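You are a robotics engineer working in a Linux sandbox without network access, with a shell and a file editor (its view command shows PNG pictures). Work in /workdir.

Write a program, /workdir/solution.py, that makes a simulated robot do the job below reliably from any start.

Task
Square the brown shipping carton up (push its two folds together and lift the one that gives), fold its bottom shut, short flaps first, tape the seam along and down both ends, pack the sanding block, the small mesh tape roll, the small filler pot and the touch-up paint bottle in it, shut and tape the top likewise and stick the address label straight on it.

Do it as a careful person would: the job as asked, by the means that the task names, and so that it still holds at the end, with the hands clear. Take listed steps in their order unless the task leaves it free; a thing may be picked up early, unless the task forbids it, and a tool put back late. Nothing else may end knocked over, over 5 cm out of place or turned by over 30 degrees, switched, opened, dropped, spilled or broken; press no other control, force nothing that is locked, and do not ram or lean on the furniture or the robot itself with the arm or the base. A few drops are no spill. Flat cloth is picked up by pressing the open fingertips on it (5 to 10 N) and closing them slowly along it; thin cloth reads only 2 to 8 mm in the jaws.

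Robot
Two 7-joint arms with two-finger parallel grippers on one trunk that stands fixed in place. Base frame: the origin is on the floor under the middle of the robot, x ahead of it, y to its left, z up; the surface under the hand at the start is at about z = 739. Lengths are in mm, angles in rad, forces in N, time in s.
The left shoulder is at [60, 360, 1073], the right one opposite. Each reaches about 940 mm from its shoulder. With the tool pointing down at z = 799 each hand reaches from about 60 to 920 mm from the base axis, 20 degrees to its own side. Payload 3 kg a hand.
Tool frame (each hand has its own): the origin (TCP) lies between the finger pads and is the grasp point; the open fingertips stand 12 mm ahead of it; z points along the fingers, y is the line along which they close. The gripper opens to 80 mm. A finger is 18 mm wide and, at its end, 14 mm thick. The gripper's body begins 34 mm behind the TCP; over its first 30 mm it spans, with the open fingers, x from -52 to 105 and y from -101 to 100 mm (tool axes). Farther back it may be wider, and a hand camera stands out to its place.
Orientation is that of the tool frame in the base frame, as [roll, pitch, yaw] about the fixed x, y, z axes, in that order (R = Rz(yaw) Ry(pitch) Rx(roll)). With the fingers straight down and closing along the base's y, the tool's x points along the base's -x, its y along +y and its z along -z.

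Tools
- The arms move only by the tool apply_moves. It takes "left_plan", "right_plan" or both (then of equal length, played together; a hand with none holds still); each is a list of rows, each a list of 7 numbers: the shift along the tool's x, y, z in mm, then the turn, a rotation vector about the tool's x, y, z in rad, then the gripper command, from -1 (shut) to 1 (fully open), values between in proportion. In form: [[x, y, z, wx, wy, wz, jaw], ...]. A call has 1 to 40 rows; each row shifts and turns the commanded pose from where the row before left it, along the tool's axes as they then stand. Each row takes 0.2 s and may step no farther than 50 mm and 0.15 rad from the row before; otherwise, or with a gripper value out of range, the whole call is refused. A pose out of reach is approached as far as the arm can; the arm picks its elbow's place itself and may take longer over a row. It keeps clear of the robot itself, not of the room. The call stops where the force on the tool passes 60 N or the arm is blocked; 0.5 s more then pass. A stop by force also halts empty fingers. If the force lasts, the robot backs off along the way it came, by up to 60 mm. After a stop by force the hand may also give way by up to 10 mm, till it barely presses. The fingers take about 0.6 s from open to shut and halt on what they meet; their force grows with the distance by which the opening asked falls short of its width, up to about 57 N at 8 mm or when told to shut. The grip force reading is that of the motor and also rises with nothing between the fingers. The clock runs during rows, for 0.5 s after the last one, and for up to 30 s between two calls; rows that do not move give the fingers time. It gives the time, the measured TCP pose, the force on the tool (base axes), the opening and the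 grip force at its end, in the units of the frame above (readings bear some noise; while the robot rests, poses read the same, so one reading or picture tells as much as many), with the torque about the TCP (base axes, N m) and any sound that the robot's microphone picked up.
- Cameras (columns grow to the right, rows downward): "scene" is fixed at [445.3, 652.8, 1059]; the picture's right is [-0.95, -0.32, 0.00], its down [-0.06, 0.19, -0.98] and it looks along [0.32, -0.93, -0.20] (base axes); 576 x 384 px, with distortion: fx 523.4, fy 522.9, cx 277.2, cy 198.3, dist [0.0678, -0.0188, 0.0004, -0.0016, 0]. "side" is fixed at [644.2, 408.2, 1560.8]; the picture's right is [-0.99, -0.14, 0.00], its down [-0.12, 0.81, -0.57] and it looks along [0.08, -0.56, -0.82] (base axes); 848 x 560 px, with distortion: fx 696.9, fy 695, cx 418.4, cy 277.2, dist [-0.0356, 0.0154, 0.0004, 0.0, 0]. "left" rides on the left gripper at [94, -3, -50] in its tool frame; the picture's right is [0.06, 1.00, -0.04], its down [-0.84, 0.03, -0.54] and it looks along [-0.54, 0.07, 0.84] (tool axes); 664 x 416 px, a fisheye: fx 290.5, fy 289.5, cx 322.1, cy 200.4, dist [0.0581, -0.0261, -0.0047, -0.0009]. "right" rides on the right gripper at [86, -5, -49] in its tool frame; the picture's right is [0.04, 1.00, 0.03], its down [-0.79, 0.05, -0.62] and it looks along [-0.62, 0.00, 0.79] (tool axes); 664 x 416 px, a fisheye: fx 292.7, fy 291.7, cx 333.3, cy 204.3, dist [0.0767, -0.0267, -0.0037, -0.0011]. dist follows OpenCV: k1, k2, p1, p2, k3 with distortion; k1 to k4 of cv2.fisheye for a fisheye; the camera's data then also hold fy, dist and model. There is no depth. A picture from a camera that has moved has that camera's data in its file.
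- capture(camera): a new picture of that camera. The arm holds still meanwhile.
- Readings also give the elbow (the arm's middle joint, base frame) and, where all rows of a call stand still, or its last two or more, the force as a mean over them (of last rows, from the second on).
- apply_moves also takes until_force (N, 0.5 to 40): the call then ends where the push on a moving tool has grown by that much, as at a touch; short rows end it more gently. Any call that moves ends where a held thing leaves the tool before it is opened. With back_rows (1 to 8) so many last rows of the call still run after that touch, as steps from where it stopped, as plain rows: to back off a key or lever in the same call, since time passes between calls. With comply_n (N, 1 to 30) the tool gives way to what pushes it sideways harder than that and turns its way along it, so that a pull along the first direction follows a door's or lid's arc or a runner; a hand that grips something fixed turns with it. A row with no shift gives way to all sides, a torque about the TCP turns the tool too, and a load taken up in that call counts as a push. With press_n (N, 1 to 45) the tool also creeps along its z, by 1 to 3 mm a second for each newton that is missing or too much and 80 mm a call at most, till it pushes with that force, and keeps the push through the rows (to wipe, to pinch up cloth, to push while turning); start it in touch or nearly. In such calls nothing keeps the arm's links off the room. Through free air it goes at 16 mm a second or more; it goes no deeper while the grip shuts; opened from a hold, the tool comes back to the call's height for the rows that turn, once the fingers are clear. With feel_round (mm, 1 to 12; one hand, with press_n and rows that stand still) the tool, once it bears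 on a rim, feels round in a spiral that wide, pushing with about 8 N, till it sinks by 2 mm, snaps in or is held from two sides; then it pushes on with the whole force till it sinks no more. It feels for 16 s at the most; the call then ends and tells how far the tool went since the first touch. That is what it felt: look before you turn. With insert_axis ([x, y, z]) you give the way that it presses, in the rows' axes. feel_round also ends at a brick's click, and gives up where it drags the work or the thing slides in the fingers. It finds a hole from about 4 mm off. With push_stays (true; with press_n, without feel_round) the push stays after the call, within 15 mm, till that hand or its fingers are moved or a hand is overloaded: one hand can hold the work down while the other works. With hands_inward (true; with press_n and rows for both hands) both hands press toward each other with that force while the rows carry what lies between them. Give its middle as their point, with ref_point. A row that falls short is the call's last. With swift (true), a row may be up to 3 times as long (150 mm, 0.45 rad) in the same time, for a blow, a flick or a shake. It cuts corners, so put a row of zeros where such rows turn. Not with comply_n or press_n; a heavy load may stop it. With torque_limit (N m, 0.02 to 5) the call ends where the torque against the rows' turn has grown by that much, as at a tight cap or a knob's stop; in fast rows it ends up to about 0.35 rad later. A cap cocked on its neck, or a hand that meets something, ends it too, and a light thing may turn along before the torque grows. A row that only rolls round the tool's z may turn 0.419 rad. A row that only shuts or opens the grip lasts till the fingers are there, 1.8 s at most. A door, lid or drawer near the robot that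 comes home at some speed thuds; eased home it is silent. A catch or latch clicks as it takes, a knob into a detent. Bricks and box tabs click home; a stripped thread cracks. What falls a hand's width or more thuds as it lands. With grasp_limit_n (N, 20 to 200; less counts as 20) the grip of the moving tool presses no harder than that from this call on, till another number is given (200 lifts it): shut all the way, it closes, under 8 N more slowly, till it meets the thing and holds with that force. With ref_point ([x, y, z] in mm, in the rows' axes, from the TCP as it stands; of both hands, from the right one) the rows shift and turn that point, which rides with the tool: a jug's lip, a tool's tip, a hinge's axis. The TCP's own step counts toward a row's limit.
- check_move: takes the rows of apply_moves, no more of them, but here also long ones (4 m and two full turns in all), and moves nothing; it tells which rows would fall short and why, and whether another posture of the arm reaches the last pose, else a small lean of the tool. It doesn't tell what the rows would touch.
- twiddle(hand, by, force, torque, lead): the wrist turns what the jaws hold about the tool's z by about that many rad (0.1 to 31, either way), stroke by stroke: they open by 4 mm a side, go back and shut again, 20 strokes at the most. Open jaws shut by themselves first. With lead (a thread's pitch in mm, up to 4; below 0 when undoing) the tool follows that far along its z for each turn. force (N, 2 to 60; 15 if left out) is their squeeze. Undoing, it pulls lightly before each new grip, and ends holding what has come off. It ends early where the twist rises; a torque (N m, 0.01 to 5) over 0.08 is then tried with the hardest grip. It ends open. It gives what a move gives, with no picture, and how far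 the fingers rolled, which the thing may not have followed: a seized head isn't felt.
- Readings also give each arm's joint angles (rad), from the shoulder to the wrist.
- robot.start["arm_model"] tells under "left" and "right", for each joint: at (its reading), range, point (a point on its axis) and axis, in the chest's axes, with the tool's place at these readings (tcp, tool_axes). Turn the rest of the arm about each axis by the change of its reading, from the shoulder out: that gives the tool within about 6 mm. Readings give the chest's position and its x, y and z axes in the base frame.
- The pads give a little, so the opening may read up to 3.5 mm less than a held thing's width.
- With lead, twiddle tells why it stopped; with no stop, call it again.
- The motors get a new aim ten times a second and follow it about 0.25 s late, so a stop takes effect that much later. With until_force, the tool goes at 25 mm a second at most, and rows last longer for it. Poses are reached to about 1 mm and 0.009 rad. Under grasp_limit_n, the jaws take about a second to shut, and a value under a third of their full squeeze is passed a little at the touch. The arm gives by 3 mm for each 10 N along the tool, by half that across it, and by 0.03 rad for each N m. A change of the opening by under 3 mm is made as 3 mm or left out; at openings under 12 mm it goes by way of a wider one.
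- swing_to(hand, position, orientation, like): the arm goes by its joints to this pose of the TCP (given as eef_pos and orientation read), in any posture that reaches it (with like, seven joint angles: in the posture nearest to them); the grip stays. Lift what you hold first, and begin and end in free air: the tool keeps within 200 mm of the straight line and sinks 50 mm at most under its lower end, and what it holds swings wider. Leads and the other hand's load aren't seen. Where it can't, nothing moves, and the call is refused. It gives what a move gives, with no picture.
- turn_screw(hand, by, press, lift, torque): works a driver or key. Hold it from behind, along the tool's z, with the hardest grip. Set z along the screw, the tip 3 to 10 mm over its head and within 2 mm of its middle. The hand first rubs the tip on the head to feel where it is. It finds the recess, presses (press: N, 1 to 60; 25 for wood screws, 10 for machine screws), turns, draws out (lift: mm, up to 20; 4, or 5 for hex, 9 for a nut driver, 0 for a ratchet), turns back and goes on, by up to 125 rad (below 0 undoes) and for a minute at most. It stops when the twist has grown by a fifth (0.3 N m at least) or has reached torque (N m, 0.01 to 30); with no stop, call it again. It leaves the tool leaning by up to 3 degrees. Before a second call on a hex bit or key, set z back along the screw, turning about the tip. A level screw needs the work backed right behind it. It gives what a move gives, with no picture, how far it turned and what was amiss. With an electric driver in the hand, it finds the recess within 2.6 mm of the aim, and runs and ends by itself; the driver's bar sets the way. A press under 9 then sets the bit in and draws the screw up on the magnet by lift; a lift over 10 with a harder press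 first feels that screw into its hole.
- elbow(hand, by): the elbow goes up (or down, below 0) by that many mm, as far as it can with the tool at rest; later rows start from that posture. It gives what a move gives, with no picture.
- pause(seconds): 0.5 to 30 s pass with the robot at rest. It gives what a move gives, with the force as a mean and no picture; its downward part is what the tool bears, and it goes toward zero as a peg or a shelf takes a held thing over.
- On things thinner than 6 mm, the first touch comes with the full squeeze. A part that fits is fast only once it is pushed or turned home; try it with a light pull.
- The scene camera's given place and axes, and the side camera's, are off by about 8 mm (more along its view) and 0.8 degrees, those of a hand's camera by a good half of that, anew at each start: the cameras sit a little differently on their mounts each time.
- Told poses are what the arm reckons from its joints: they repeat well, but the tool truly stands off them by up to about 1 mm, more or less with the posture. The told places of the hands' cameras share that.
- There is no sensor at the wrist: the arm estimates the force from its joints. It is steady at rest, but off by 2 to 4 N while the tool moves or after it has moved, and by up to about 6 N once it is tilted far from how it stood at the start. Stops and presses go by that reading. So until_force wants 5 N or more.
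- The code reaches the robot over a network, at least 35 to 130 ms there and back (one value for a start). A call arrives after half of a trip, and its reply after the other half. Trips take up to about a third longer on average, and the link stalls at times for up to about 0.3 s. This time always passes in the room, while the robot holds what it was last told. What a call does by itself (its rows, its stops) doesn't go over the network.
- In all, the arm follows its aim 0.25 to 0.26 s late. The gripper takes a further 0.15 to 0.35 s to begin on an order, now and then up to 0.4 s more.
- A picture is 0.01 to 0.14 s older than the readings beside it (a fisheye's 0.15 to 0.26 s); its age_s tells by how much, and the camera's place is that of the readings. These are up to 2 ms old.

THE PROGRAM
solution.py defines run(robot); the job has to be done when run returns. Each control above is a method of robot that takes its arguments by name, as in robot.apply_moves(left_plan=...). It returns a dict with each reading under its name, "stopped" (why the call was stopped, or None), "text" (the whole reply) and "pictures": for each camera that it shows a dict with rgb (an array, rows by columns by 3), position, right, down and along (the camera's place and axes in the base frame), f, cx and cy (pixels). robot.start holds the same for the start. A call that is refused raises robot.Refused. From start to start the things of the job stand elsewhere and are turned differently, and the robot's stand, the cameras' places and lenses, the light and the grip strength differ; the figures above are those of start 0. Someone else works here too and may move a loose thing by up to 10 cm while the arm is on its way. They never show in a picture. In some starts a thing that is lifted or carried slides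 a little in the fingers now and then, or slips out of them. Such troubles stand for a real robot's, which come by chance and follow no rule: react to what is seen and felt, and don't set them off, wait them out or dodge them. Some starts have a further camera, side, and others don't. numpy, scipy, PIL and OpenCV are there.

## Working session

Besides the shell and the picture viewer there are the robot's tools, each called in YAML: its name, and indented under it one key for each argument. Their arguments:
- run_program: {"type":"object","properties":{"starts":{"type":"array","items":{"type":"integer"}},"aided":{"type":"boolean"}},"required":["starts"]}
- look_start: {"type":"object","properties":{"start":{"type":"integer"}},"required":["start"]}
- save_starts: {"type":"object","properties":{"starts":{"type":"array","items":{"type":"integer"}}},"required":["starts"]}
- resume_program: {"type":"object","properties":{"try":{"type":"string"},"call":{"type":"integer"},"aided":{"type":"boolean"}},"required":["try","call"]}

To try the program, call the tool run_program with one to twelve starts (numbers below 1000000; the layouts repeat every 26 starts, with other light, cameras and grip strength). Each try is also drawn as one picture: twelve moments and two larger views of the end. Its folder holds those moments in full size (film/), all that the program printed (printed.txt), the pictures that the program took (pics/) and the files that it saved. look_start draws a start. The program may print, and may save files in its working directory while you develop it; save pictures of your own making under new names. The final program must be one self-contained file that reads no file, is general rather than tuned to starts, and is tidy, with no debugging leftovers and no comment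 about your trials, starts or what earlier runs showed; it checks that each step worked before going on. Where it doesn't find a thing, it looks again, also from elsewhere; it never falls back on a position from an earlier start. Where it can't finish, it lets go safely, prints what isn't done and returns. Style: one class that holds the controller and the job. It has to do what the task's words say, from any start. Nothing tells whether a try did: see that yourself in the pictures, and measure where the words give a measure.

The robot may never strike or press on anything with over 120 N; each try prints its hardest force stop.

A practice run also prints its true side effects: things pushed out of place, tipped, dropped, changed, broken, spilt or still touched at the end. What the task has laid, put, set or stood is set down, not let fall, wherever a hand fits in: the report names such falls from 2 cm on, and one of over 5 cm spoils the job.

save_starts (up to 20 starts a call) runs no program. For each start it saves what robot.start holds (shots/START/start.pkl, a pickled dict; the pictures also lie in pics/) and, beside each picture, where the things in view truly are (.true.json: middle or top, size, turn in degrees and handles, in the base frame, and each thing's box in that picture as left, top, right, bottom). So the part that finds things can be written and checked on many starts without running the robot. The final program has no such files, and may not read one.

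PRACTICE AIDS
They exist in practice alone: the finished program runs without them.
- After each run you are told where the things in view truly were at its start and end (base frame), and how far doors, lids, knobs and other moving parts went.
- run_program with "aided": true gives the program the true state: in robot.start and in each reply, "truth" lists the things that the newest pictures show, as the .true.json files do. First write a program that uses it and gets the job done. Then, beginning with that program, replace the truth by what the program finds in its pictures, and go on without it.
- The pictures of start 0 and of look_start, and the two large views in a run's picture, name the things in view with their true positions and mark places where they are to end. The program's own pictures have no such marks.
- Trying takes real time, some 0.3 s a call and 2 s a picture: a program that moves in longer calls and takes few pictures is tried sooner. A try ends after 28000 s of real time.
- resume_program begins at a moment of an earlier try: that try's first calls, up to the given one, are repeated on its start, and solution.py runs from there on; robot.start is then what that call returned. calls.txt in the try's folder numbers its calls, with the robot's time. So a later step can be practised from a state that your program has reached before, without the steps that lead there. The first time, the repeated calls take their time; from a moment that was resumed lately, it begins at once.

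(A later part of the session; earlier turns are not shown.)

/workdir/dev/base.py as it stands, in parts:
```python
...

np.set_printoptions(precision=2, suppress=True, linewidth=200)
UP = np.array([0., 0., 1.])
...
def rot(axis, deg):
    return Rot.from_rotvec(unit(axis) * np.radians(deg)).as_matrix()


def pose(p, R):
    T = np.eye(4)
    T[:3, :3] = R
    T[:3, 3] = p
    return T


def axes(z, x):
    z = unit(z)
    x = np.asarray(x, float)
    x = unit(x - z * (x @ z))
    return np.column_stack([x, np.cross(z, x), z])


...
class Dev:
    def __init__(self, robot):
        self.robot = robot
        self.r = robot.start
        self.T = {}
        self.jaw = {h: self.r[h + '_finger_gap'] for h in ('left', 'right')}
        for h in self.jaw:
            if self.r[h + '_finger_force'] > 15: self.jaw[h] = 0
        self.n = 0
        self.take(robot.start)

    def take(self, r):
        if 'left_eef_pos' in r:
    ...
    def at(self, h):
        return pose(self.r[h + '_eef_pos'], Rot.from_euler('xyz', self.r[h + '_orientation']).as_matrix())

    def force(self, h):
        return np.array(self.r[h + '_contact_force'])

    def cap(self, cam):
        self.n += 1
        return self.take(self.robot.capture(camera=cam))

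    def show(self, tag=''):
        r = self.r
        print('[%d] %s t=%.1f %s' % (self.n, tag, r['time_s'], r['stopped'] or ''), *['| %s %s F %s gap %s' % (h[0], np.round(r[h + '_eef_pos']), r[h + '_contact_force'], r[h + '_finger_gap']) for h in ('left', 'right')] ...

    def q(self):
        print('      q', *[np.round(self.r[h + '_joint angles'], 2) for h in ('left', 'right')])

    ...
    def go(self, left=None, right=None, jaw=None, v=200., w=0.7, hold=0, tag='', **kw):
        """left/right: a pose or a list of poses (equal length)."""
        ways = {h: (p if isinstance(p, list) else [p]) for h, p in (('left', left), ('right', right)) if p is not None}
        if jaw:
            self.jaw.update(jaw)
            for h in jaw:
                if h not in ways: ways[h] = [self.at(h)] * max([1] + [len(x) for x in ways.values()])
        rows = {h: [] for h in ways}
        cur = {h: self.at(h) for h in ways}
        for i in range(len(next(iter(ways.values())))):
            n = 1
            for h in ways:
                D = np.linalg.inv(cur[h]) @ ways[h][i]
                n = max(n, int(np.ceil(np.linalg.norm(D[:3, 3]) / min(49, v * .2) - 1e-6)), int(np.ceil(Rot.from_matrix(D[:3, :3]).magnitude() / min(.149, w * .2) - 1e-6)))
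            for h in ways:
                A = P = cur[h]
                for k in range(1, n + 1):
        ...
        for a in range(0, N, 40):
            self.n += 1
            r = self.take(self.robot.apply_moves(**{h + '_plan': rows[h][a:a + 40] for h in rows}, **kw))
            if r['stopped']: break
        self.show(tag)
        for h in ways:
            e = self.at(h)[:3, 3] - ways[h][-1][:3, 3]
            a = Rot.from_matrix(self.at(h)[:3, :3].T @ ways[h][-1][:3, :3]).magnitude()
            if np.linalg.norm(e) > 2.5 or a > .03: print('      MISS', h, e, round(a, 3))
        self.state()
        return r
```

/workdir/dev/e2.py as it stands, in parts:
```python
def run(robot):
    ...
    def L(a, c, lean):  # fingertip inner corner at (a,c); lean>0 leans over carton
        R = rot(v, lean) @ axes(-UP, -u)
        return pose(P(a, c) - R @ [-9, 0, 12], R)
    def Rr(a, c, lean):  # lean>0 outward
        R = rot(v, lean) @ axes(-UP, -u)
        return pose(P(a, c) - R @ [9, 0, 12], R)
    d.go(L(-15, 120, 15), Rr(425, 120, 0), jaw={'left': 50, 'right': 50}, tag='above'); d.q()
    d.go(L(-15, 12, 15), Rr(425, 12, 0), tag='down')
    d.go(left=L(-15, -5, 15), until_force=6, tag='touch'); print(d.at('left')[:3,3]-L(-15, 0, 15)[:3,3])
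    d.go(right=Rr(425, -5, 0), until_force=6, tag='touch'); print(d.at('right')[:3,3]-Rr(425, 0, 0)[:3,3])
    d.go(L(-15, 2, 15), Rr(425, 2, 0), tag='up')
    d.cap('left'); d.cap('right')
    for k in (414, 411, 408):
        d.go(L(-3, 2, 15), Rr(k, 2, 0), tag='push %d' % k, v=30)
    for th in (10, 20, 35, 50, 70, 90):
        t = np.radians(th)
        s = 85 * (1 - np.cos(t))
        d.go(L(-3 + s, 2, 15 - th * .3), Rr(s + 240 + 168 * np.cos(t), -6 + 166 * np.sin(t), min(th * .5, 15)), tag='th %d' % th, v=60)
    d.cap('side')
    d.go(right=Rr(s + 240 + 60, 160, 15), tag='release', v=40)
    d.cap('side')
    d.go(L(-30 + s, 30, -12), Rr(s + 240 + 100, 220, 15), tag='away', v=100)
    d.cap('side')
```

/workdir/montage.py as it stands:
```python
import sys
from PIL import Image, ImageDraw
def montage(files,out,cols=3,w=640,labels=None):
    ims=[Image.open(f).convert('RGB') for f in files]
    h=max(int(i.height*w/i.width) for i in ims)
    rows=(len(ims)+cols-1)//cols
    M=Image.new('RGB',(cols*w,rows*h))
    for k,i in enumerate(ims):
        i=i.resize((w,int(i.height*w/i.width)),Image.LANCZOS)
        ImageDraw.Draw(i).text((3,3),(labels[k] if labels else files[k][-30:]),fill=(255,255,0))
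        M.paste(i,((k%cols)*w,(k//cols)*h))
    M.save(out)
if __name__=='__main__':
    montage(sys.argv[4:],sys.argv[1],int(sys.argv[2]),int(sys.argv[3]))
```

View /tmp/m.jpg

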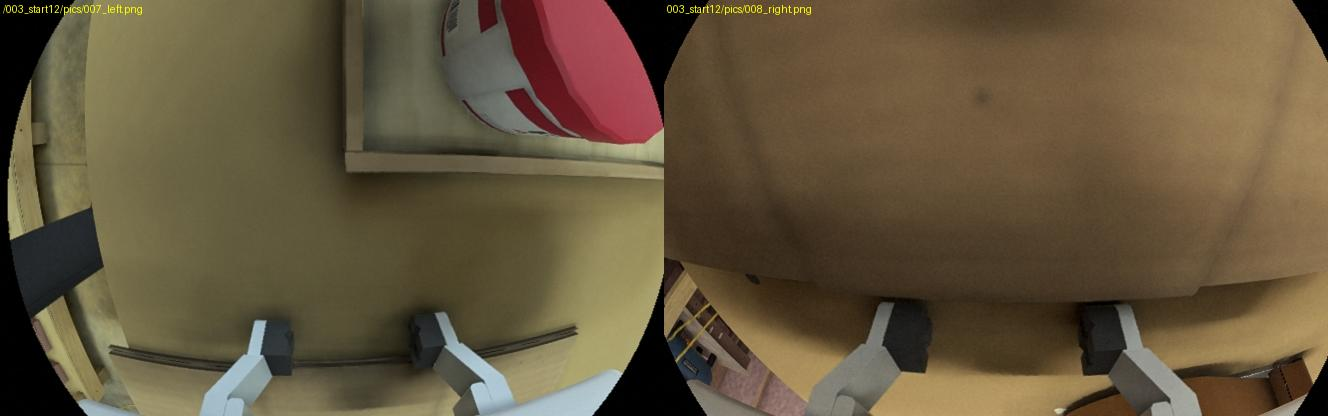

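View /workdir/runs/003_start12/film.png

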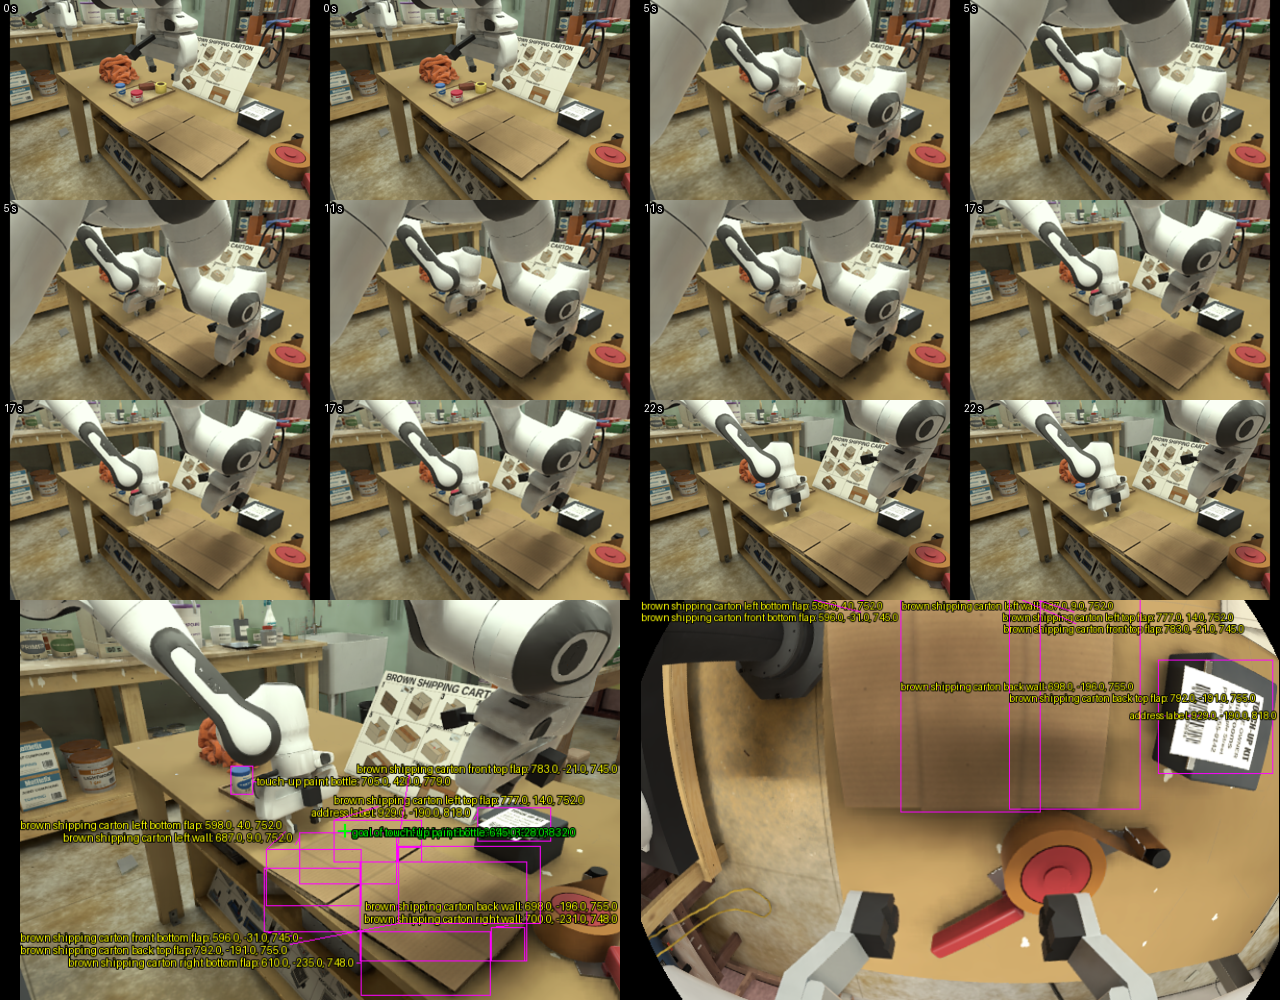

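```bash
cd /workdir; python3 - <<'E'
s=open('/workdir/dev/base.py').read()
s=s.replace("""        self.take(robot.start)
""","""        self.take(robot.start)
        self.cmd = {h: self.at(h) for h in self.jaw}
""",1)
s=s.replace("ways[h] = [self.at(h)] *","ways[h] = [self.cmd[h]] *").replace("cur = {h: self.at(h) for h in ways}","cur = {h: self.cmd[h] for h in ways}")
s=s.replace("""            if np.linalg.norm(e) > 2.5 or a > .03: print('      MISS', h, e, round(a, 3))
""","""            if np.linalg.norm(e) > 2.5 or a > .03: print('      MISS', h, e, round(a, 3))
            self.cmd[h] = self.at(h) if r['stopped'] or np.linalg.norm(e) > 12 or a > .08 or 'press_n' in kw else ways[h][-1]
""")
s=s.replace("np.set_printoptions","""_log = open('log.txt', 'w')
_print = print
def print(*a):
    _print(*a, file=_log, flush=True)
np.set_printoptions""",1)
s=s.replace("r['stopped'] or '')","(r['stopped'] or '')[:90])")
open('/workdir/dev/base.py','w').write(s)
s=open('/workdir/dev/e2.py').read()
s=s.replace("for k in (414, 411, 408):","for k in (410, 408, 406):").replace("L(-3, 2, 15)","L(1, 2, 15)").replace("L(-3 + s, 2, 15 - th * .3)","L(1 + s, 2 + max(0, th - 50) * .2, 15 - th * .3)").replace("    d.cap('left'); d.cap('right')\n","")
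open('/workdir/dev/e2.py','w').write(s)
E
cat > last.sh <<'E'
#!/bin/bash
# prints the newest run folder
ls -d /workdir/runs/* | sort -V | tail -${1:-1}
E
chmod +x last.sh; cat dev/base.py dev/e2.py > solution.py
```

```text
(no output)
```

run_program:
  starts: [12]
  aided: true

```text
start 12: the program ran to its end; ended at 22 s after 19 calls; force stops 1, the hardest at 78 N; side effects: none; picture: runs/004_start12/film.png
truly, at the start (base frame, mm): brown shipping carton middle [686.0, 55.0, 745.0], turned -87.0 degrees; sanding block middle [857.0, 401.0, 762.0], turned 63.0 degrees; brown shipping carton inside top [642.0, 53.0, 832.0], turned -87.0 degrees; small mesh tape roll middle [887.0, 317.0, 772.0], turned 113.0 degrees; small filler pot middle [729.0, 311.0, 774.0], turned 29.0 degrees; touch-up paint bottle middle [705.0, 420.0, 779.0], turned -174.0 degrees; address label middle [929.0, -190.0, 818.0], turned -92.0 degrees; brown shipping carton back bottom flap middle [601.0, -119.0, 755.0], turned to 0.0 degrees (shut 90.0, open 0.0); brown shipping carton right bottom flap middle [607.0, -154.0, 748.0], turned to -0.0 degrees (shut 90.0, open 0.0); brown shipping carton back wall middle [695.0, -115.0, 755.0], turned to 178.0 degrees (shut 90.0, open 0.0); brown shipping carton right wall middle [697.0, -150.0, 748.0], turned to 2.0 degrees (shut 90.0, open 0.0); brown shipping carton front bottom flap middle [593.0, 50.0, 745.0], turned to 0.0 degrees (shut 90.0, open 0.0); brown shipping carton left bottom flap middle [595.0, 86.0, 752.0], turned to 0.0 degrees (shut 90.0, open 0.0); brown shipping carton left wall middle [685.0, 90.0, 752.0], turned to 2.0 degrees (shut 90.0, open 0.0); brown shipping carton back top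 flap middle [789.0, -110.0, 755.0], turned to 0.0 degrees (shut 90.0, open 0.0); brown shipping carton right top flap middle [787.0, -145.0, 748.0], turned to -0.0 degrees (shut 90.0, open 0.0)
truly, at the end (base frame, mm): brown shipping carton middle [691.0, -19.0, 745.0], turned -87.0 degrees; sanding block middle [857.0, 401.0, 762.0], turned 63.0 degrees; brown shipping carton inside top [647.0, -21.0, 832.0], turned -87.0 degrees; small mesh tape roll middle [887.0, 317.0, 772.0], turned 113.0 degrees; small filler pot middle [729.0, 311.0, 774.0], turned 29.0 degrees; touch-up paint bottle middle [705.0, 420.0, 779.0], turned -174.0 degrees; address label middle [929.0, -190.0, 818.0], turned -92.0 degrees; brown shipping carton left wall middle [689.0, 16.0, 752.0], turned to 2.0 degrees (shut 90.0, open 0.0); brown shipping carton left bottom flap middle [599.0, 11.0, 752.0], turned to 0.3 degrees (shut 90.0, open 0.0); brown shipping carton left top flap middle [779.0, 21.0, 752.0], turned to 0.3 degrees (shut 90.0, open 0.0); brown shipping carton front bottom flap middle [597.0, -24.0, 745.0], turned to 0.0 degrees (shut 90.0, open 0.0); brown shipping carton front top flap middle [785.0, -14.0, 745.0], turned to 0.0 degrees (shut 90.0, open 0.0); brown shipping carton right wall middle [702.0, -224.0, 748.0], turned to 2.0 degrees (shut 90.0, open 0.0); brown shipping carton back wall middle [700.0, -188.0, 755.0], turned to 178.0 degrees (shut 90.0, open 0.0); brown shipping carton right bottom flap middle [613.0, -229.0, 748.0], turned to 0.1 degrees (shut 90.0, open 0.0); brown shipping carton right top flap middle [792.0, -219.0, 748.0], turned to 0.1 degrees (shut 90.0, open 0.0)
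truly, parts that move: brown shipping carton back bottom flap turns from 90 (shut) to 0 (open) degrees: 0 at the start, 0 to 0.2 on the way, 0.2 at the end; brown shipping carton right bottom flap turns from 90 (shut) to 0 (open) degrees: -0 at the start, -0 to 0.1 on the way, 0.1 at the end; brown shipping carton back wall turns from 90 (shut) to 0 (open) degrees: 178 at the start, 177.9 to 178 on the way, 178 at the end; brown shipping carton right wall turns from 90 (shut) to 0 (open) degrees: 2 at the start, 2 to 2.1 on the way, 2 at the end; brown shipping carton front bottom flap turns from 90 (shut) to 0 (open) degrees: 0 at the start, 0 to 0 on the way, 0 at the end; brown shipping carton left bottom flap turns from 90 (shut) to 0 (open) degrees: 0 at the start, 0 to 0.3 on the way, 0.3 at the end; brown shipping carton left wall turns from 90 (shut) to 0 (open) degrees: 2 at the start, 2 to 2.1 on the way, 2 at the end; brown shipping carton back top flap turns from 90 (shut) to 0 (open) degrees: 0 at the start, 0 to 0.3 on the way, 0.3 at the end
```

```bash
cd /workdir; R=$(./last.sh); tail -n +14 $R/log.txt | cut -c1-200;  python3 montage.py /tmp/m.jpg 3 560 $(ls $R/pics/*.png | tail -3)
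```

```text
[5] up t=7.7  | l [679. 196. 758.] F [-0.8, 0.2, 2.3] gap 50.0 | r [ 702. -259.  756.] F [-0.8, -1.1, 0.2] gap 50.0
      TRUE C [686.0, 55.0, 745.0] yaw -87.0 tilt 0 bawa=178.0 frbo=0.0 lebo=0.0 leto=0.0 lewa=2.0 ribo=-0.0 rito=-0.0 riwa=2.0
[6] push 410 t=8.9  | l [679. 180. 758.] F [-0.5, 4.7, 1.8] gap 50.0 | r [ 701. -245.  757.] F [-0.4, -4.1, -0.6] gap 50.0
      TRUE C [687.0, 54.0, 745.0] yaw -87.0 tilt 0 babo=0.0 bawa=178.0 frbo=0.0 lebo=0.0 leto=0.0 lewa=2.0 ribo=-0.0 rito=-0.0 riwa=2.0
[7] push 408 t=9.7  | l [679. 181. 759.] F [-0.8, 5.6, 2.1] gap 50.0 | r [ 701. -243.  757.] F [-0.4, -6.6, -1.1] gap 50.0
      TRUE C [686.0, 55.0, 745.0] yaw -87.0 tilt 0 bawa=178.0 frbo=0.0 frto=0.0 lebo=0.0 leto=0.0 lewa=2.0 ribo=-0.0 rito=-0.0 riwa=2.0
[8] push 406 t=10.4  | l [679. 182. 758.] F [-1.1, 6.8, 2.5] gap 50.0 | r [ 700. -243.  757.] F [-0.7, -8.0, -1.0] gap 50.0
      MISS right [-1.14 -3.1  -0.3 ] 0.002
      TRUE C [686.0, 56.0, 745.0] yaw -87.0 tilt 0 bawa=178.0 frbo=0.0 frto=0.0 lebo=0.0 leto=0.0 lewa=2.0 ribo=-0.0 rito=-0.0 riwa=2.0
[9] th 10 t=11.4  | l [680. 181. 758.] F [0.1, 6.3, 0.4] gap 50.0 | r [ 700. -244.  776.] F [-0.1, -4.3, -0.4] gap 50.0
      MISS right [-1.03 -2.36 -0.6 ] 0.003
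      TRUE C [687.0, 55.0, 751.0] yaw -87.0 tilt 3 bawa=178.0 frbo=0.0 frto=0.0 lebo=0.0 leto=0.0 lewa=2.0 ribo=-0.0 rito=-0.0 riwa=2.0
[10] th 20 t=12.6  | l [680. 181. 758.] F [-1.0, 9.9, 2.6] gap 50.0 | r [ 700. -243.  804.] F [0.6, -7.9, -1.4] gap 50.0
      MISS left [ 0.43  4.88 -0.26] 0.005
      MISS right [-0.88 -4.76  0.07] 0.006
      TRUE C [687.0, 54.0, 759.0] yaw -87.0 tilt 7 bawa=178.0 frbo=0.0 frto=0.0 lebo=0.0 leto=0.0 lewa=2.0 ribo=-0.0 rito=-0.0 riwa=2.0
[11] th 35 t=13.9  | l [681. 179. 758.] F [-1.2, 22.6, 7.1] gap 50.0 | r [ 701. -239.  844.] F [0.4, -17.4, 1.3] gap 50.0
      MISS left [ 0.74 12.29 -0.17] 0.016
      MISS right [  0.4  -10.     2.02] 0.011
      TRUE C [688.0, 53.0, 771.0] yaw -87.0 tilt 12 bawa=178.0 frbo=0.0 frto=0.0 lebo=0.0 leto=0.0 lewa=2.1 ribo=-0.0 rito=-0.0 riwa=2.1
[12] th 50 t=15.2  | l [683. 167. 756.] F [-0.5, 48.8, 3.5] gap 50.0 | r [ 704. -240.  882.] F [0.7, -44.5, 11.7] gap 50.0
      MISS left [ 2.21 14.5  -0.7 ] 0.011
      MISS right [  4.36 -25.62   8.47] 0.019
      TRUE C [691.0, 44.0, 782.0] yaw -87.0 tilt 18 bawa=177.9 frbo=0.0 frto=0.0 lebo=0.0 leto=0.0 lewa=2.1 ribo=-0.0 rito=-0.0 riwa=2.1
[13] th 70 t=16.2 stopped in row 3 (left hand): the force on the tool passed its limit at 78 N (the readings | l [683. 164. 756.] F [0.1, -0.9, 1.8] gap 50.0 | r [ 705. -235.  888.] F [-0.5, 1.2, -1.3
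      MISS left [ 0.74 35.92 -4.19] 0.095
      MISS right [  5.87 -45.55 -14.65] 0.019
      TRUE C [690.0, 33.0, 750.0] yaw -87.0 tilt 2 bawa=178.0 frbo=0.0 frto=-0.0 lebo=0.2 leto=0.3 lewa=2.0 ribo=0.1 rito=0.1 riwa=2.0
[14] th 90 t=18.2  | l [685. 103. 763.] F [0.2, -0.7, 1.3] gap 50.0 | r [ 699. -165.  914.] F [-1.5, -1.4, -1.5] gap 50.0
      MISS left [1.27 3.16 0.23] 0.008
      MISS right [ 1.25 -3.1   1.94] 0.013
      TRUE C [691.0, -19.0, 745.0] yaw -87.0 tilt 0 babo=0.2 bato=0.3 bawa=178.0 frbo=0.0 frto=0.0 lebo=0.3 leto=0.3 lewa=2.0 riwa=2.0
[16] release t=20.4  | l [685. 104. 763.] F [0.3, -0.4, 1.3] gap 50.0 | r [ 700. -224.  914.] F [-1.4, 0.0, -0.5] gap 50.0
      MISS right [ 0.01 -2.18  1.34] 0.013
      TRUE C [691.0, -19.0, 745.0] yaw -87.0 tilt 0 babo=0.2 bawa=178.0 frbo=0.0 frto=0.0 lebo=0.3 leto=0.3 lewa=2.0 ribo=0.1 riwa=2.0
[18] away t=21.9  | l [683. 133. 782.] F [-0.9, -1.3, 2.2] gap 50.0 | r [ 702. -264.  974.] F [-1.2, 0.6, -2.1] gap 50.0
      MISS right [-0.28 -2.54  1.44] 0.013
      TRUE C [691.0, -19.0, 745.0] yaw -87.0 tilt 0 bawa=178.0 frbo=0.0 frto=0.0 lebo=0.3 leto=0.3 lewa=2.0 ribo=0.1 rito=0.1 riwa=2.0
```

View /tmp/m.jpg

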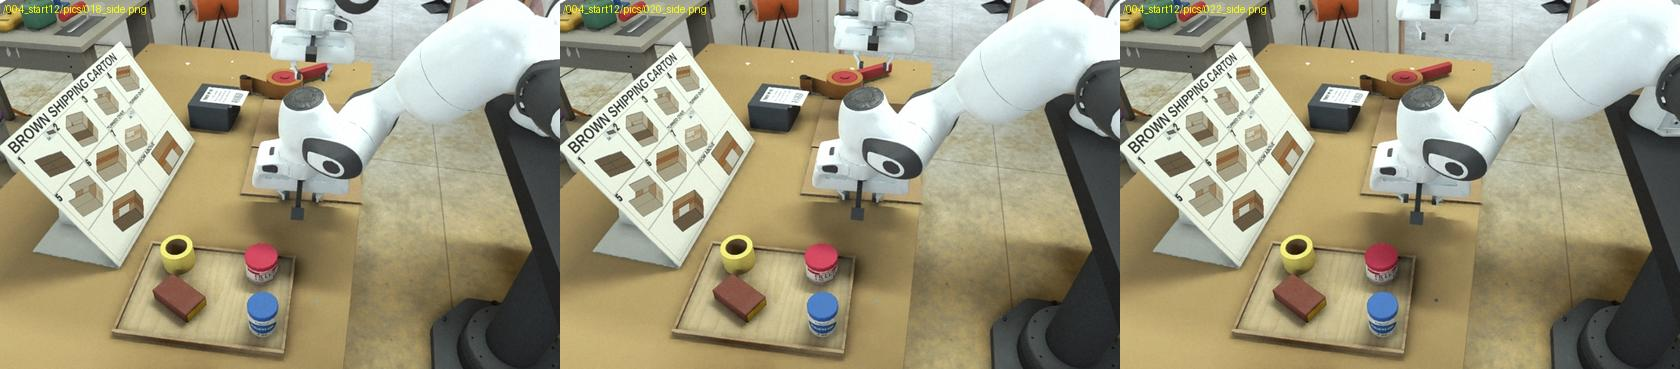

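```bash
cd /workdir; cat > dev/e3.py <<'E'

def run(robot):
    d = Dev(robot)
    d.show = d.state = lambda *a: None
    def frame():
        C = d.T['C']
        a = np.radians(C['yaw']); u = np.array([np.cos(a), np.sin(a), 0]); v = np.cross(UP, u)
        o = np.array(C['centre']); o[2] = z0
        return o - 120 * u, u, v
    z0 = d.T['C']['foot_top_z'][0] + .5
    o, u, v = frame()
    def P(a, c, b=0): return o + a * u + b * v + c * UP
    def L(a, c, lean):  # fingertip inner corner at (a,c); lean>0 outward
        R = rot(v, -lean) @ axes(-UP, u)
        return pose(P(a, c) - R @ [9, 0, 12], R)
    def Rr(a, c, lean):  # lean>0 outward
        R = rot(v, lean) @ axes(-UP, -u)
        return pose(P(a, c) - R @ [9, 0, 12], R)
    def th():
        t = [x for k, x in d.T.items() if k in ('C left wall', 'C right wall') and x['n'] == d.n]
        return t[0]['now'] if t else -1
    d.go(L(-15, 120, 0), Rr(425, 120, 0), jaw={'left': 50, 'right': 50}, tag='above'); d.q()
    for ll, hl, lr, hr in [(0, 1, 0, 1), (0, 1, -10, 1), (8, 3, -10, 1), (8, 3, 25, 11), (8, 3, 25, 9), (15, 5, 25, 11), (15, 4, 25, 12), (25, 7, 25, 11), (25, 7, 25, 8)]:
        o, u, v = frame()
        d.go(L(-12, hl + 3, ll), Rr(422, hr + 3, lr))
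        d.go(L(-8, hl, ll), Rr(418, hr, lr))
        print('cfg', ll, hl, lr, hr, 'Fz', d.force('left')[2], d.force('right')[2])
        out = []
        for s, lift in ((4, 0), (4, 8), (8, 8), (12, 8), (15, 8), (18, 8)):
            d.go(L(s, hl, ll), Rr(410 - s, hr + lift, lr), v=20)
            F = (d.force('right') - d.force('left')) @ u / 2
            out.append('F%.0f th%.1f ti%d' % (F, th(), d.T['C']['tilt']))
            if th() > 6 or F > 42: break
        print('   ', out)
        if th() > 6:
            d.cap('side')
        d.go([L(4, hl, ll), L(4, hl, ll), L(-12, hl, ll)], [Rr(406, hr + 8, lr), Rr(406, hr, lr), Rr(422, hr, lr)], v=30)
        print('    after', th())
E
cat dev/base.py dev/e3.py > solution.py
```

```text
(no output)
```

run_program:
  starts: [12]
  aided: true

```text
start 12: the program ran to its end; ended at 87 s after 79 calls; force stops 1, the hardest at 64 N; side effects: owner carton back is still touched; picture: runs/005_start12/film.png
truly, at the start (base frame, mm): brown shipping carton middle [686.0, 55.0, 745.0], turned -87.0 degrees; sanding block middle [857.0, 401.0, 762.0], turned 63.0 degrees; brown shipping carton inside top [642.0, 53.0, 832.0], turned -87.0 degrees; small mesh tape roll middle [887.0, 317.0, 772.0], turned 113.0 degrees; small filler pot middle [729.0, 311.0, 774.0], turned 29.0 degrees; touch-up paint bottle middle [705.0, 420.0, 779.0], turned -174.0 degrees; address label middle [929.0, -190.0, 818.0], turned -92.0 degrees; brown shipping carton back bottom flap middle [601.0, -119.0, 755.0], turned to 0.0 degrees (shut 90.0, open 0.0); brown shipping carton right bottom flap middle [607.0, -154.0, 748.0], turned to -0.0 degrees (shut 90.0, open 0.0); brown shipping carton back wall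 middle [695.0, -115.0, 755.0], turned to 178.0 degrees (shut 90.0, open 0.0); brown shipping carton right wall middle [697.0, -150.0, 748.0], turned to 2.0 degrees (shut 90.0, open 0.0); brown shipping carton front bottom flap middle [593.0, 50.0, 745.0], turned to 0.0 degrees (shut 90.0, open 0.0); brown shipping carton left bottom flap middle [595.0, 86.0, 752.0], turned to 0.0 degrees (shut 90.0, open 0.0); brown shipping carton left wall middle [685.0, 90.0, 752.0], turned to 2.0 degrees (shut 90.0, open 0.0); brown shipping carton back top flap middle [789.0, -110.0, 755.0], turned to 0.0 degrees (shut 90.0, open 0.0); brown shipping carton right top flap middle [787.0, -145.0, 748.0], turned to -0.0 degrees (shut 90.0, open 0.0)
truly, at the end (base frame, mm): brown shipping carton middle [730.0, -170.0, 749.0], turned -96.0 degrees; sanding block middle [857.0, 401.0, 762.0], turned 63.0 degrees; brown shipping carton inside top [685.0, -169.0, 836.0], turned -96.0 degrees; small mesh tape roll middle [887.0, 317.0, 772.0], turned 113.0 degrees; small filler pot middle [729.0, 311.0, 774.0], turned 29.0 degrees; touch-up paint bottle middle [705.0, 420.0, 779.0], turned -174.0 degrees; address label middle [929.0, -190.0, 818.0], turned -92.0 degrees; brown shipping carton back wall middle [711.0, -339.0, 753.0], turned to 178.0 degrees (shut 90.0, open 0.0); brown shipping carton right bottom flap middle [618.0, -365.0, 745.0], turned to 0.2 degrees (shut 90.0, open 0.0); brown shipping carton back bottom flap middle [618.0, -329.0, 753.0], turned to 0.1 degrees (shut 90.0, open 0.0); brown shipping carton back top flap middle [805.0, -350.0, 753.0], turned to 0.0 degrees (shut 90.0, open 0.0); red tape gun middle [779.0, -564.0, 772.0], turned 39.0 degrees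; brown shipping carton left wall middle [733.0, -136.0, 757.0], turned to 2.0 degrees (shut 90.0, open 0.0); brown shipping carton left bottom flap middle [644.0, -126.0, 757.0], turned to -0.0 degrees (shut 90.0, open 0.0); brown shipping carton left top flap middle [823.0, -145.0, 757.0], turned to 0.0 degrees (shut 90.0, open 0.0); brown shipping carton front bottom flap middle [636.0, -160.0, 749.0], turned to 0.3 degrees (shut 90.0, open 0.0)
truly, parts that move: brown shipping carton back bottom flap turns from 90 (shut) to 0 (open) degrees: 0 at the start, 0 to 0.1 on the way, 0.1 at the end; brown shipping carton right bottom flap turns from 90 (shut) to 0 (open) degrees: -0 at the start, -0 to 0.3 on the way, 0.2 at the end; brown shipping carton back wall turns from 90 (shut) to 0 (open) degrees: 178 at the start, 175.3 to 178 on the way, 178 at the end; brown shipping carton right wall turns from 90 (shut) to 0 (open) degrees: 2 at the start, 2 to 4.7 on the way, 2 at the end; brown shipping carton front bottom flap turns from 90 (shut) to 0 (open) degrees: 0 at the start, 0 to 0.3 on the way, 0.3 at the end; brown shipping carton left bottom flap turns from 90 (shut) to 0 (open) degrees: 0 at the start, 0 to 0 on the way, -0 at the end; brown shipping carton left wall turns from 90 (shut) to 0 (open) degrees: 2 at the start, 2 to 4.7 on the way, 2 at the end; brown shipping carton back top flap turns from 90 (shut) to 0 (open) degrees: 0 at the start, 0 to 0 on the way, 0 at the end
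```

```bash
cd /workdir; R=$(./last.sh); grep -v MISS $R/log.txt | cut -c1-200
```

```text
      q [ 0.18  0.52  0.09  1.87 -0.06  0.76  1.92] [ 0.32  0.56 -0.18  1.82  0.13  0.78  1.6 ]
cfg 0 1 0 1 Fz 1.7 0.1
    ['F7 th2.0 ti0', 'F7 th2.0 ti1', 'F13 th2.0 ti1', 'F20 th3.5 ti0', 'F24 th3.7 ti0', 'F57 th3.9 ti0']
    after 2.0
cfg 0 1 -10 1 Fz 2.1 -0.7
    ['F10 th2.0 ti0', 'F9 th2.0 ti1', 'F15 th2.0 ti1', 'F23 th4.4 ti0', 'F50 th4.6 ti0']
    after 2.0
cfg 8 3 -10 1 Fz 0.9 0.7
    ['F35 th2.1 ti0', 'F35 th4.6 ti0', 'F42 th4.7 ti0', 'F49 th4.7 ti0']
    after 2.0
cfg 8 3 25 11 Fz 1.4 -1.7
    ['F14 th2.0 ti0', 'F-0 th2.0 ti0', 'F0 th2.0 ti0', 'F1 th2.0 ti0', 'F1 th2.0 ti1', 'F1 th2.0 ti0']
    after 2.0
cfg 8 3 25 9 Fz 1.5 17.5
    ['F3 th2.0 ti2', 'F1 th2.0 ti2', 'F0 th2.0 ti2', 'F1 th2.0 ti2', 'F1 th2.0 ti2', 'F0 th2.0 ti2']
    after 2.0
cfg 15 5 25 11 Fz 3.8 15.2
    ['F3 th2.0 ti2', 'F2 th2.0 ti2', 'F2 th2.0 ti2', 'F2 th2.0 ti2', 'F2 th2.0 ti2', 'F2 th2.0 ti2']
    after 2.0
cfg 15 4 25 12 Fz 7.1 10.4
    ['F3 th2.0 ti2', 'F1 th2.0 ti2', 'F1 th2.0 ti2', 'F1 th2.0 ti2', 'F1 th2.0 ti2', 'F1 th2.0 ti1']
    after 2.0
cfg 25 7 25 11 Fz 3.2 12.4
    ['F2 th2.0 ti2', 'F1 th2.0 ti2', 'F2 th2.0 ti2', 'F2 th2.0 ti2', 'F2 th2.0 ti2', 'F2 th2.0 ti2']
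    after 2.0
cfg 25 7 25 8 Fz 6.2 16.8
    ['F5 th2.0 ti2', 'F3 th2.0 ti2', 'F4 th2.0 ti2', 'F4 th2.0 ti2', 'F7 th2.0 ti2', 'F6 th2.0 ti2']
    after 2.0
```

```bash
cd /workdir; cat > dev/e4.py <<'E'

def run(robot):
    d = Dev(robot)
    d.show = d.state = lambda *a: None
    def frame():
        C = d.T['C']
        a = np.radians(C['yaw']); u = np.array([np.cos(a), np.sin(a), 0]); v = np.cross(UP, u)
        o = np.array(C['centre']); o[2] = z0
        return o - 120 * u, u, v
    z0 = d.T['C']['foot_top_z'][0] + .5
    o, u, v = frame()
    def P(a, c, b=0): return o + a * u + b * v + c * UP
    def L(a, c, lean):  # fingertip inner corner at (a,c); lean>0 outward
        R = rot(v, -lean) @ axes(-UP, -u)
        return pose(P(a, c) - R @ [-9, 0, 12], R)
    def Rr(a, c, lean):  # lean>0 outward
        R = rot(v, lean) @ axes(-UP, -u)
        return pose(P(a, c) - R @ [9, 0, 12], R)
    def th():
        t = [x for k, x in d.T.items() if k in ('C left wall', 'C right wall') and x['n'] == d.n]
        return t[0]['now'] if t else -1
    def rep(tag):
        print(d.n, tag, 'FL', d.force('left'), 'FR', d.force('right'), 'th', th(), 'tilt', d.T['C']['tilt'], 'u', round((np.array(d.T['C']['centre']) - o) @ u - 120))
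    d.go(L(-12, 120, 0), Rr(422, 120, 0), jaw={'left': 50, 'right': 50}, tag='above'); d.q()
    d.go([L(-10, 10, 0), L(-10, 1, 0)], [Rr(420, 10, 0), Rr(420, 1, 0)])
    for s, lift in ((4, 0), (5, 30), (8, 30), (10, 30), (12, 30), (14, 30)):
        d.go(L(s, 1, 0), Rr(410 - s, 1 + lift, 0), v=30); rep('sq %d' % s)
    def arc(a, back=0):
        t = np.radians(a); s = 60 * (1 - np.cos(t))
        k = np.interp(a, [12, 30, 60], [12, 4, 1])
        lean = np.interp(a, [30, 90, 125], [0, 15, 15])
        return L(s + k - (back if back else 0) * .3, 1 + 18 * np.sin(np.radians(lean)), lean), Rr(s + 240 + 170 * np.cos(t) + 4 * np.sin(t) - k + back, 170 * np.sin(t) - np.interp(a, [12, 60, 90], [5, 8, 15]), np.interp(a, [20, 60], [0, 15]))
    d.go(*[list(x) for x in zip(*[arc(a) for a in (15, 20, 25, 30)])], v=60); rep('30')
    d.go(*[list(x) for x in zip(*[arc(a) for a in (35, 40, 45, 50, 55, 60)])], v=60); rep('60')
    d.go(*[list(x) for x in zip(*[arc(a) for a in (70, 80, 90)])], v=60); rep('90')
    d.cap('side')
    for a in (80, 70, 60, 45):
        d.go(right=Rr(60 + 240 + 170 * np.cos(np.radians(a)) + 4, 170 * np.sin(np.radians(a)) - 20, 15), v=40); rep('back %d' % a)
    robot.pause(seconds=5); d.go(right=d.cmd['right']); rep('later')
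    d.cap('side')
E
cat dev/base.py dev/e4.py > solution.py
```

```text
(no output)
```

run_program:
  starts: [8]
  aided: true

```text
start 8: the program ran to its end; ended at 31 s after 19 calls; force stops 1, the hardest at 60 N; side effects: owner carton left is still touched; owner carton right is still touched; picture: runs/006_start8/film.png
truly, at the start (base frame, mm): brown shipping carton middle [670.0, -77.0, 737.0], turned -107.0 degrees; sanding block middle [687.0, 216.0, 754.0], turned 61.0 degrees; brown shipping carton inside top [628.0, -64.0, 824.0], turned -107.0 degrees; small mesh tape roll middle [688.0, 297.0, 765.0], turned -178.0 degrees; small filler pot middle [836.0, 300.0, 767.0], turned -134.0 degrees; touch-up paint bottle middle [812.0, 216.0, 775.0], turned 78.0 degrees; address label middle [884.0, -267.0, 810.0], turned -86.0 degrees; brown shipping carton back bottom flap middle [530.0, -211.0, 747.0], turned to 0.0 degrees (shut 90.0, open 0.0); touch-up goods board middle [763.0, 259.0, 741.0], turned -96.0 degrees; brown shipping carton back wall middle [620.0, -239.0, 747.0], turned to 178.0 degrees (shut 90.0, open 0.0); brown shipping carton left bottom flap middle [595.0, -17.0, 744.0], turned to 0.0 degrees (shut 90.0, open 0.0); brown shipping carton back top flap middle [710.0, -267.0, 747.0], turned to 0.0 degrees (shut 90.0, open 0.0); brown shipping carton front bottom flap middle [581.0, -49.0, 737.0], turned to 0.0 degrees (shut 90.0, open 0.0); brown shipping carton left wall middle [681.0, -43.0, 744.0], turned to 2.0 degrees (shut 90.0, open 0.0); brown shipping carton front top flap middle [760.0, -105.0, 737.0], turned to 0.0 degrees (shut 90.0, open 0.0); red tape gun middle [702.0, -464.0, 764.0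], turned -39.0 degrees
truly, at the end (base frame, mm): brown shipping carton middle [658.0, -140.0, 738.0], turned -106.0 degrees; sanding block middle [687.0, 216.0, 754.0], turned 61.0 degrees; brown shipping carton inside top [616.0, -127.0, 825.0], turned -106.0 degrees; small mesh tape roll middle [688.0, 297.0, 765.0], turned -178.0 degrees; small filler pot middle [836.0, 300.0, 767.0], turned -134.0 degrees; touch-up paint bottle middle [812.0, 216.0, 775.0], turned 78.0 degrees; address label middle [884.0, -267.0, 810.0], turned -86.0 degrees; brown shipping carton left wall middle [675.0, -83.0, 799.0], turned to 42.8 degrees (shut 90.0, open 0.0); brown shipping carton right bottom flap middle [522.0, -291.0, 799.0], turned to 1.0 degrees (shut 90.0, open 0.0); brown shipping carton left bottom flap middle [588.0, -58.0, 799.0], turned to 0.0 degrees (shut 90.0, open 0.0); brown shipping carton back wall middle [624.0, -259.0, 859.0], turned to 137.2 degrees (shut 90.0, open 0.0); brown shipping carton left top flap middle [761.0, -108.0, 799.0], turned to 0.0 degrees (shut 90.0, open 0.0); brown shipping carton right top flap middle [694.0, -341.0, 798.0], turned to 0.0 degrees (shut 90.0, open 0.0); brown shipping carton back bottom flap middle [534.0, -233.0, 858.0], turned to 0.1 degrees (shut 90.0, open 0.0); brown shipping carton front bottom flap middle [568.0, -114.0, 738.0], turned to 0.3 degrees (shut 90.0, open 0.0); brown shipping carton front top flap middle [749.0, -166.0, 738.0], turned to 0.2 degrees (shut 90.0, open 0.0)
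truly, parts that move: brown shipping carton back bottom flap turns from 90 (shut) to 0 (open) degrees: 0 at the start, 0 to 0.1 on the way, 0.1 at the end; brown shipping carton back wall turns from 90 (shut) to 0 (open) degrees: 178 at the start, 115.3 to 178 on the way, 137.2 at the end; brown shipping carton left bottom flap turns from 90 (shut) to 0 (open) degrees: 0 at the start, 0 to 0 on the way, 0 at the end; brown shipping carton back top flap turns from 90 (shut) to 0 (open) degrees: 0 at the start, 0 to 0.1 on the way, 0.1 at the end; brown shipping carton front bottom flap turns from 90 (shut) to 0 (open) degrees: 0 at the start, 0 to 0.3 on the way, 0.3 at the end; brown shipping carton left wall turns from 90 (shut) to 0 (open) degrees: 2 at the start, 2 to 64.7 on the way, 42.8 at the end; brown shipping carton front top flap turns from 90 (shut) to 0 (open) degrees: 0 at the start, 0 to 0.2 on the way, 0.2 at the end; brown shipping carton left top flap turns from 90 (shut) to 0 (open) degrees: 0 at the start, 0 to 0 on the way, 0 at the end
```

```bash
cd /workdir; R=$(./last.sh); grep -v MISS $R/log.txt | cut -c1-200; python3 montage.py /tmp/m.jpg 2 700 $(ls $R/pics/*.png | tail -2)
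```

```text
      q [ 0.2   0.78  0.3   1.47 -0.26  0.93 -1.29] [ 0.02  0.26 -0.04  2.33  0.02  0.56  1.82]
3 sq 4 FL [ 3.   7.3 -0.6] FR [-1.6 -8.  -0.1] th 2.0 tilt 0 u 0
4 sq 5 FL [ 2.7  9.6 -0.2] FR [-2.  -8.7 -2.6] th 2.0 tilt 4 u 1
5 sq 8 FL [ 3.7 14.7  0.1] FR [ -3.6 -14.7  -1.5] th 2.0 tilt 4 u 0
6 sq 10 FL [ 3.8 18.6  1.2] FR [ -5.9 -19.2  -0.6] th 2.0 tilt 4 u 0
7 sq 12 FL [ 5.5 20.6  1.1] FR [ -6.4 -22.3   0. ] th 2.1 tilt 3 u 0
8 sq 14 FL [10.5 36.1  2.3] FR [-10.4 -32.6   3.1] th 10.9 tilt 0 u 5
9 30 FL [11.3 34.7  1.5] FR [-10.5 -29.9  13.7] th 30.4 tilt 0 u 4
10 60 FL [ 0.7  0.5 -0.3] FR [-0.5 -1.2  0.2] th 38.0 tilt 4 u 14
11 90 FL [ 4.9 15.5 -2.5] FR [ -5.5 -16.1   4.8] th 64.7 tilt 21 u 68
13 back 80 FL [-0.6  1.2  0.7] FR [ 1.   1.  -1.2] th 58.5 tilt 19 u 71
14 back 70 FL [-0.6  0.7 -0.3] FR [-0.3  0.5 -0.3] th 43.3 tilt 19 u 60
15 back 60 FL [-0.7  0.9  0. ] FR [ 0.6  1.2 -2.9] th 43.2 tilt 13 u 61
16 back 45 FL [-0.7  1.2 -0.2] FR [ 1.1 -0.6 -1.1] th 42.7 tilt 1 u 64
17 later FL [-0.7  1.1 -0.4] FR [ 1.2 -0.2 -1.2] th 42.8 tilt 1 u 64
```

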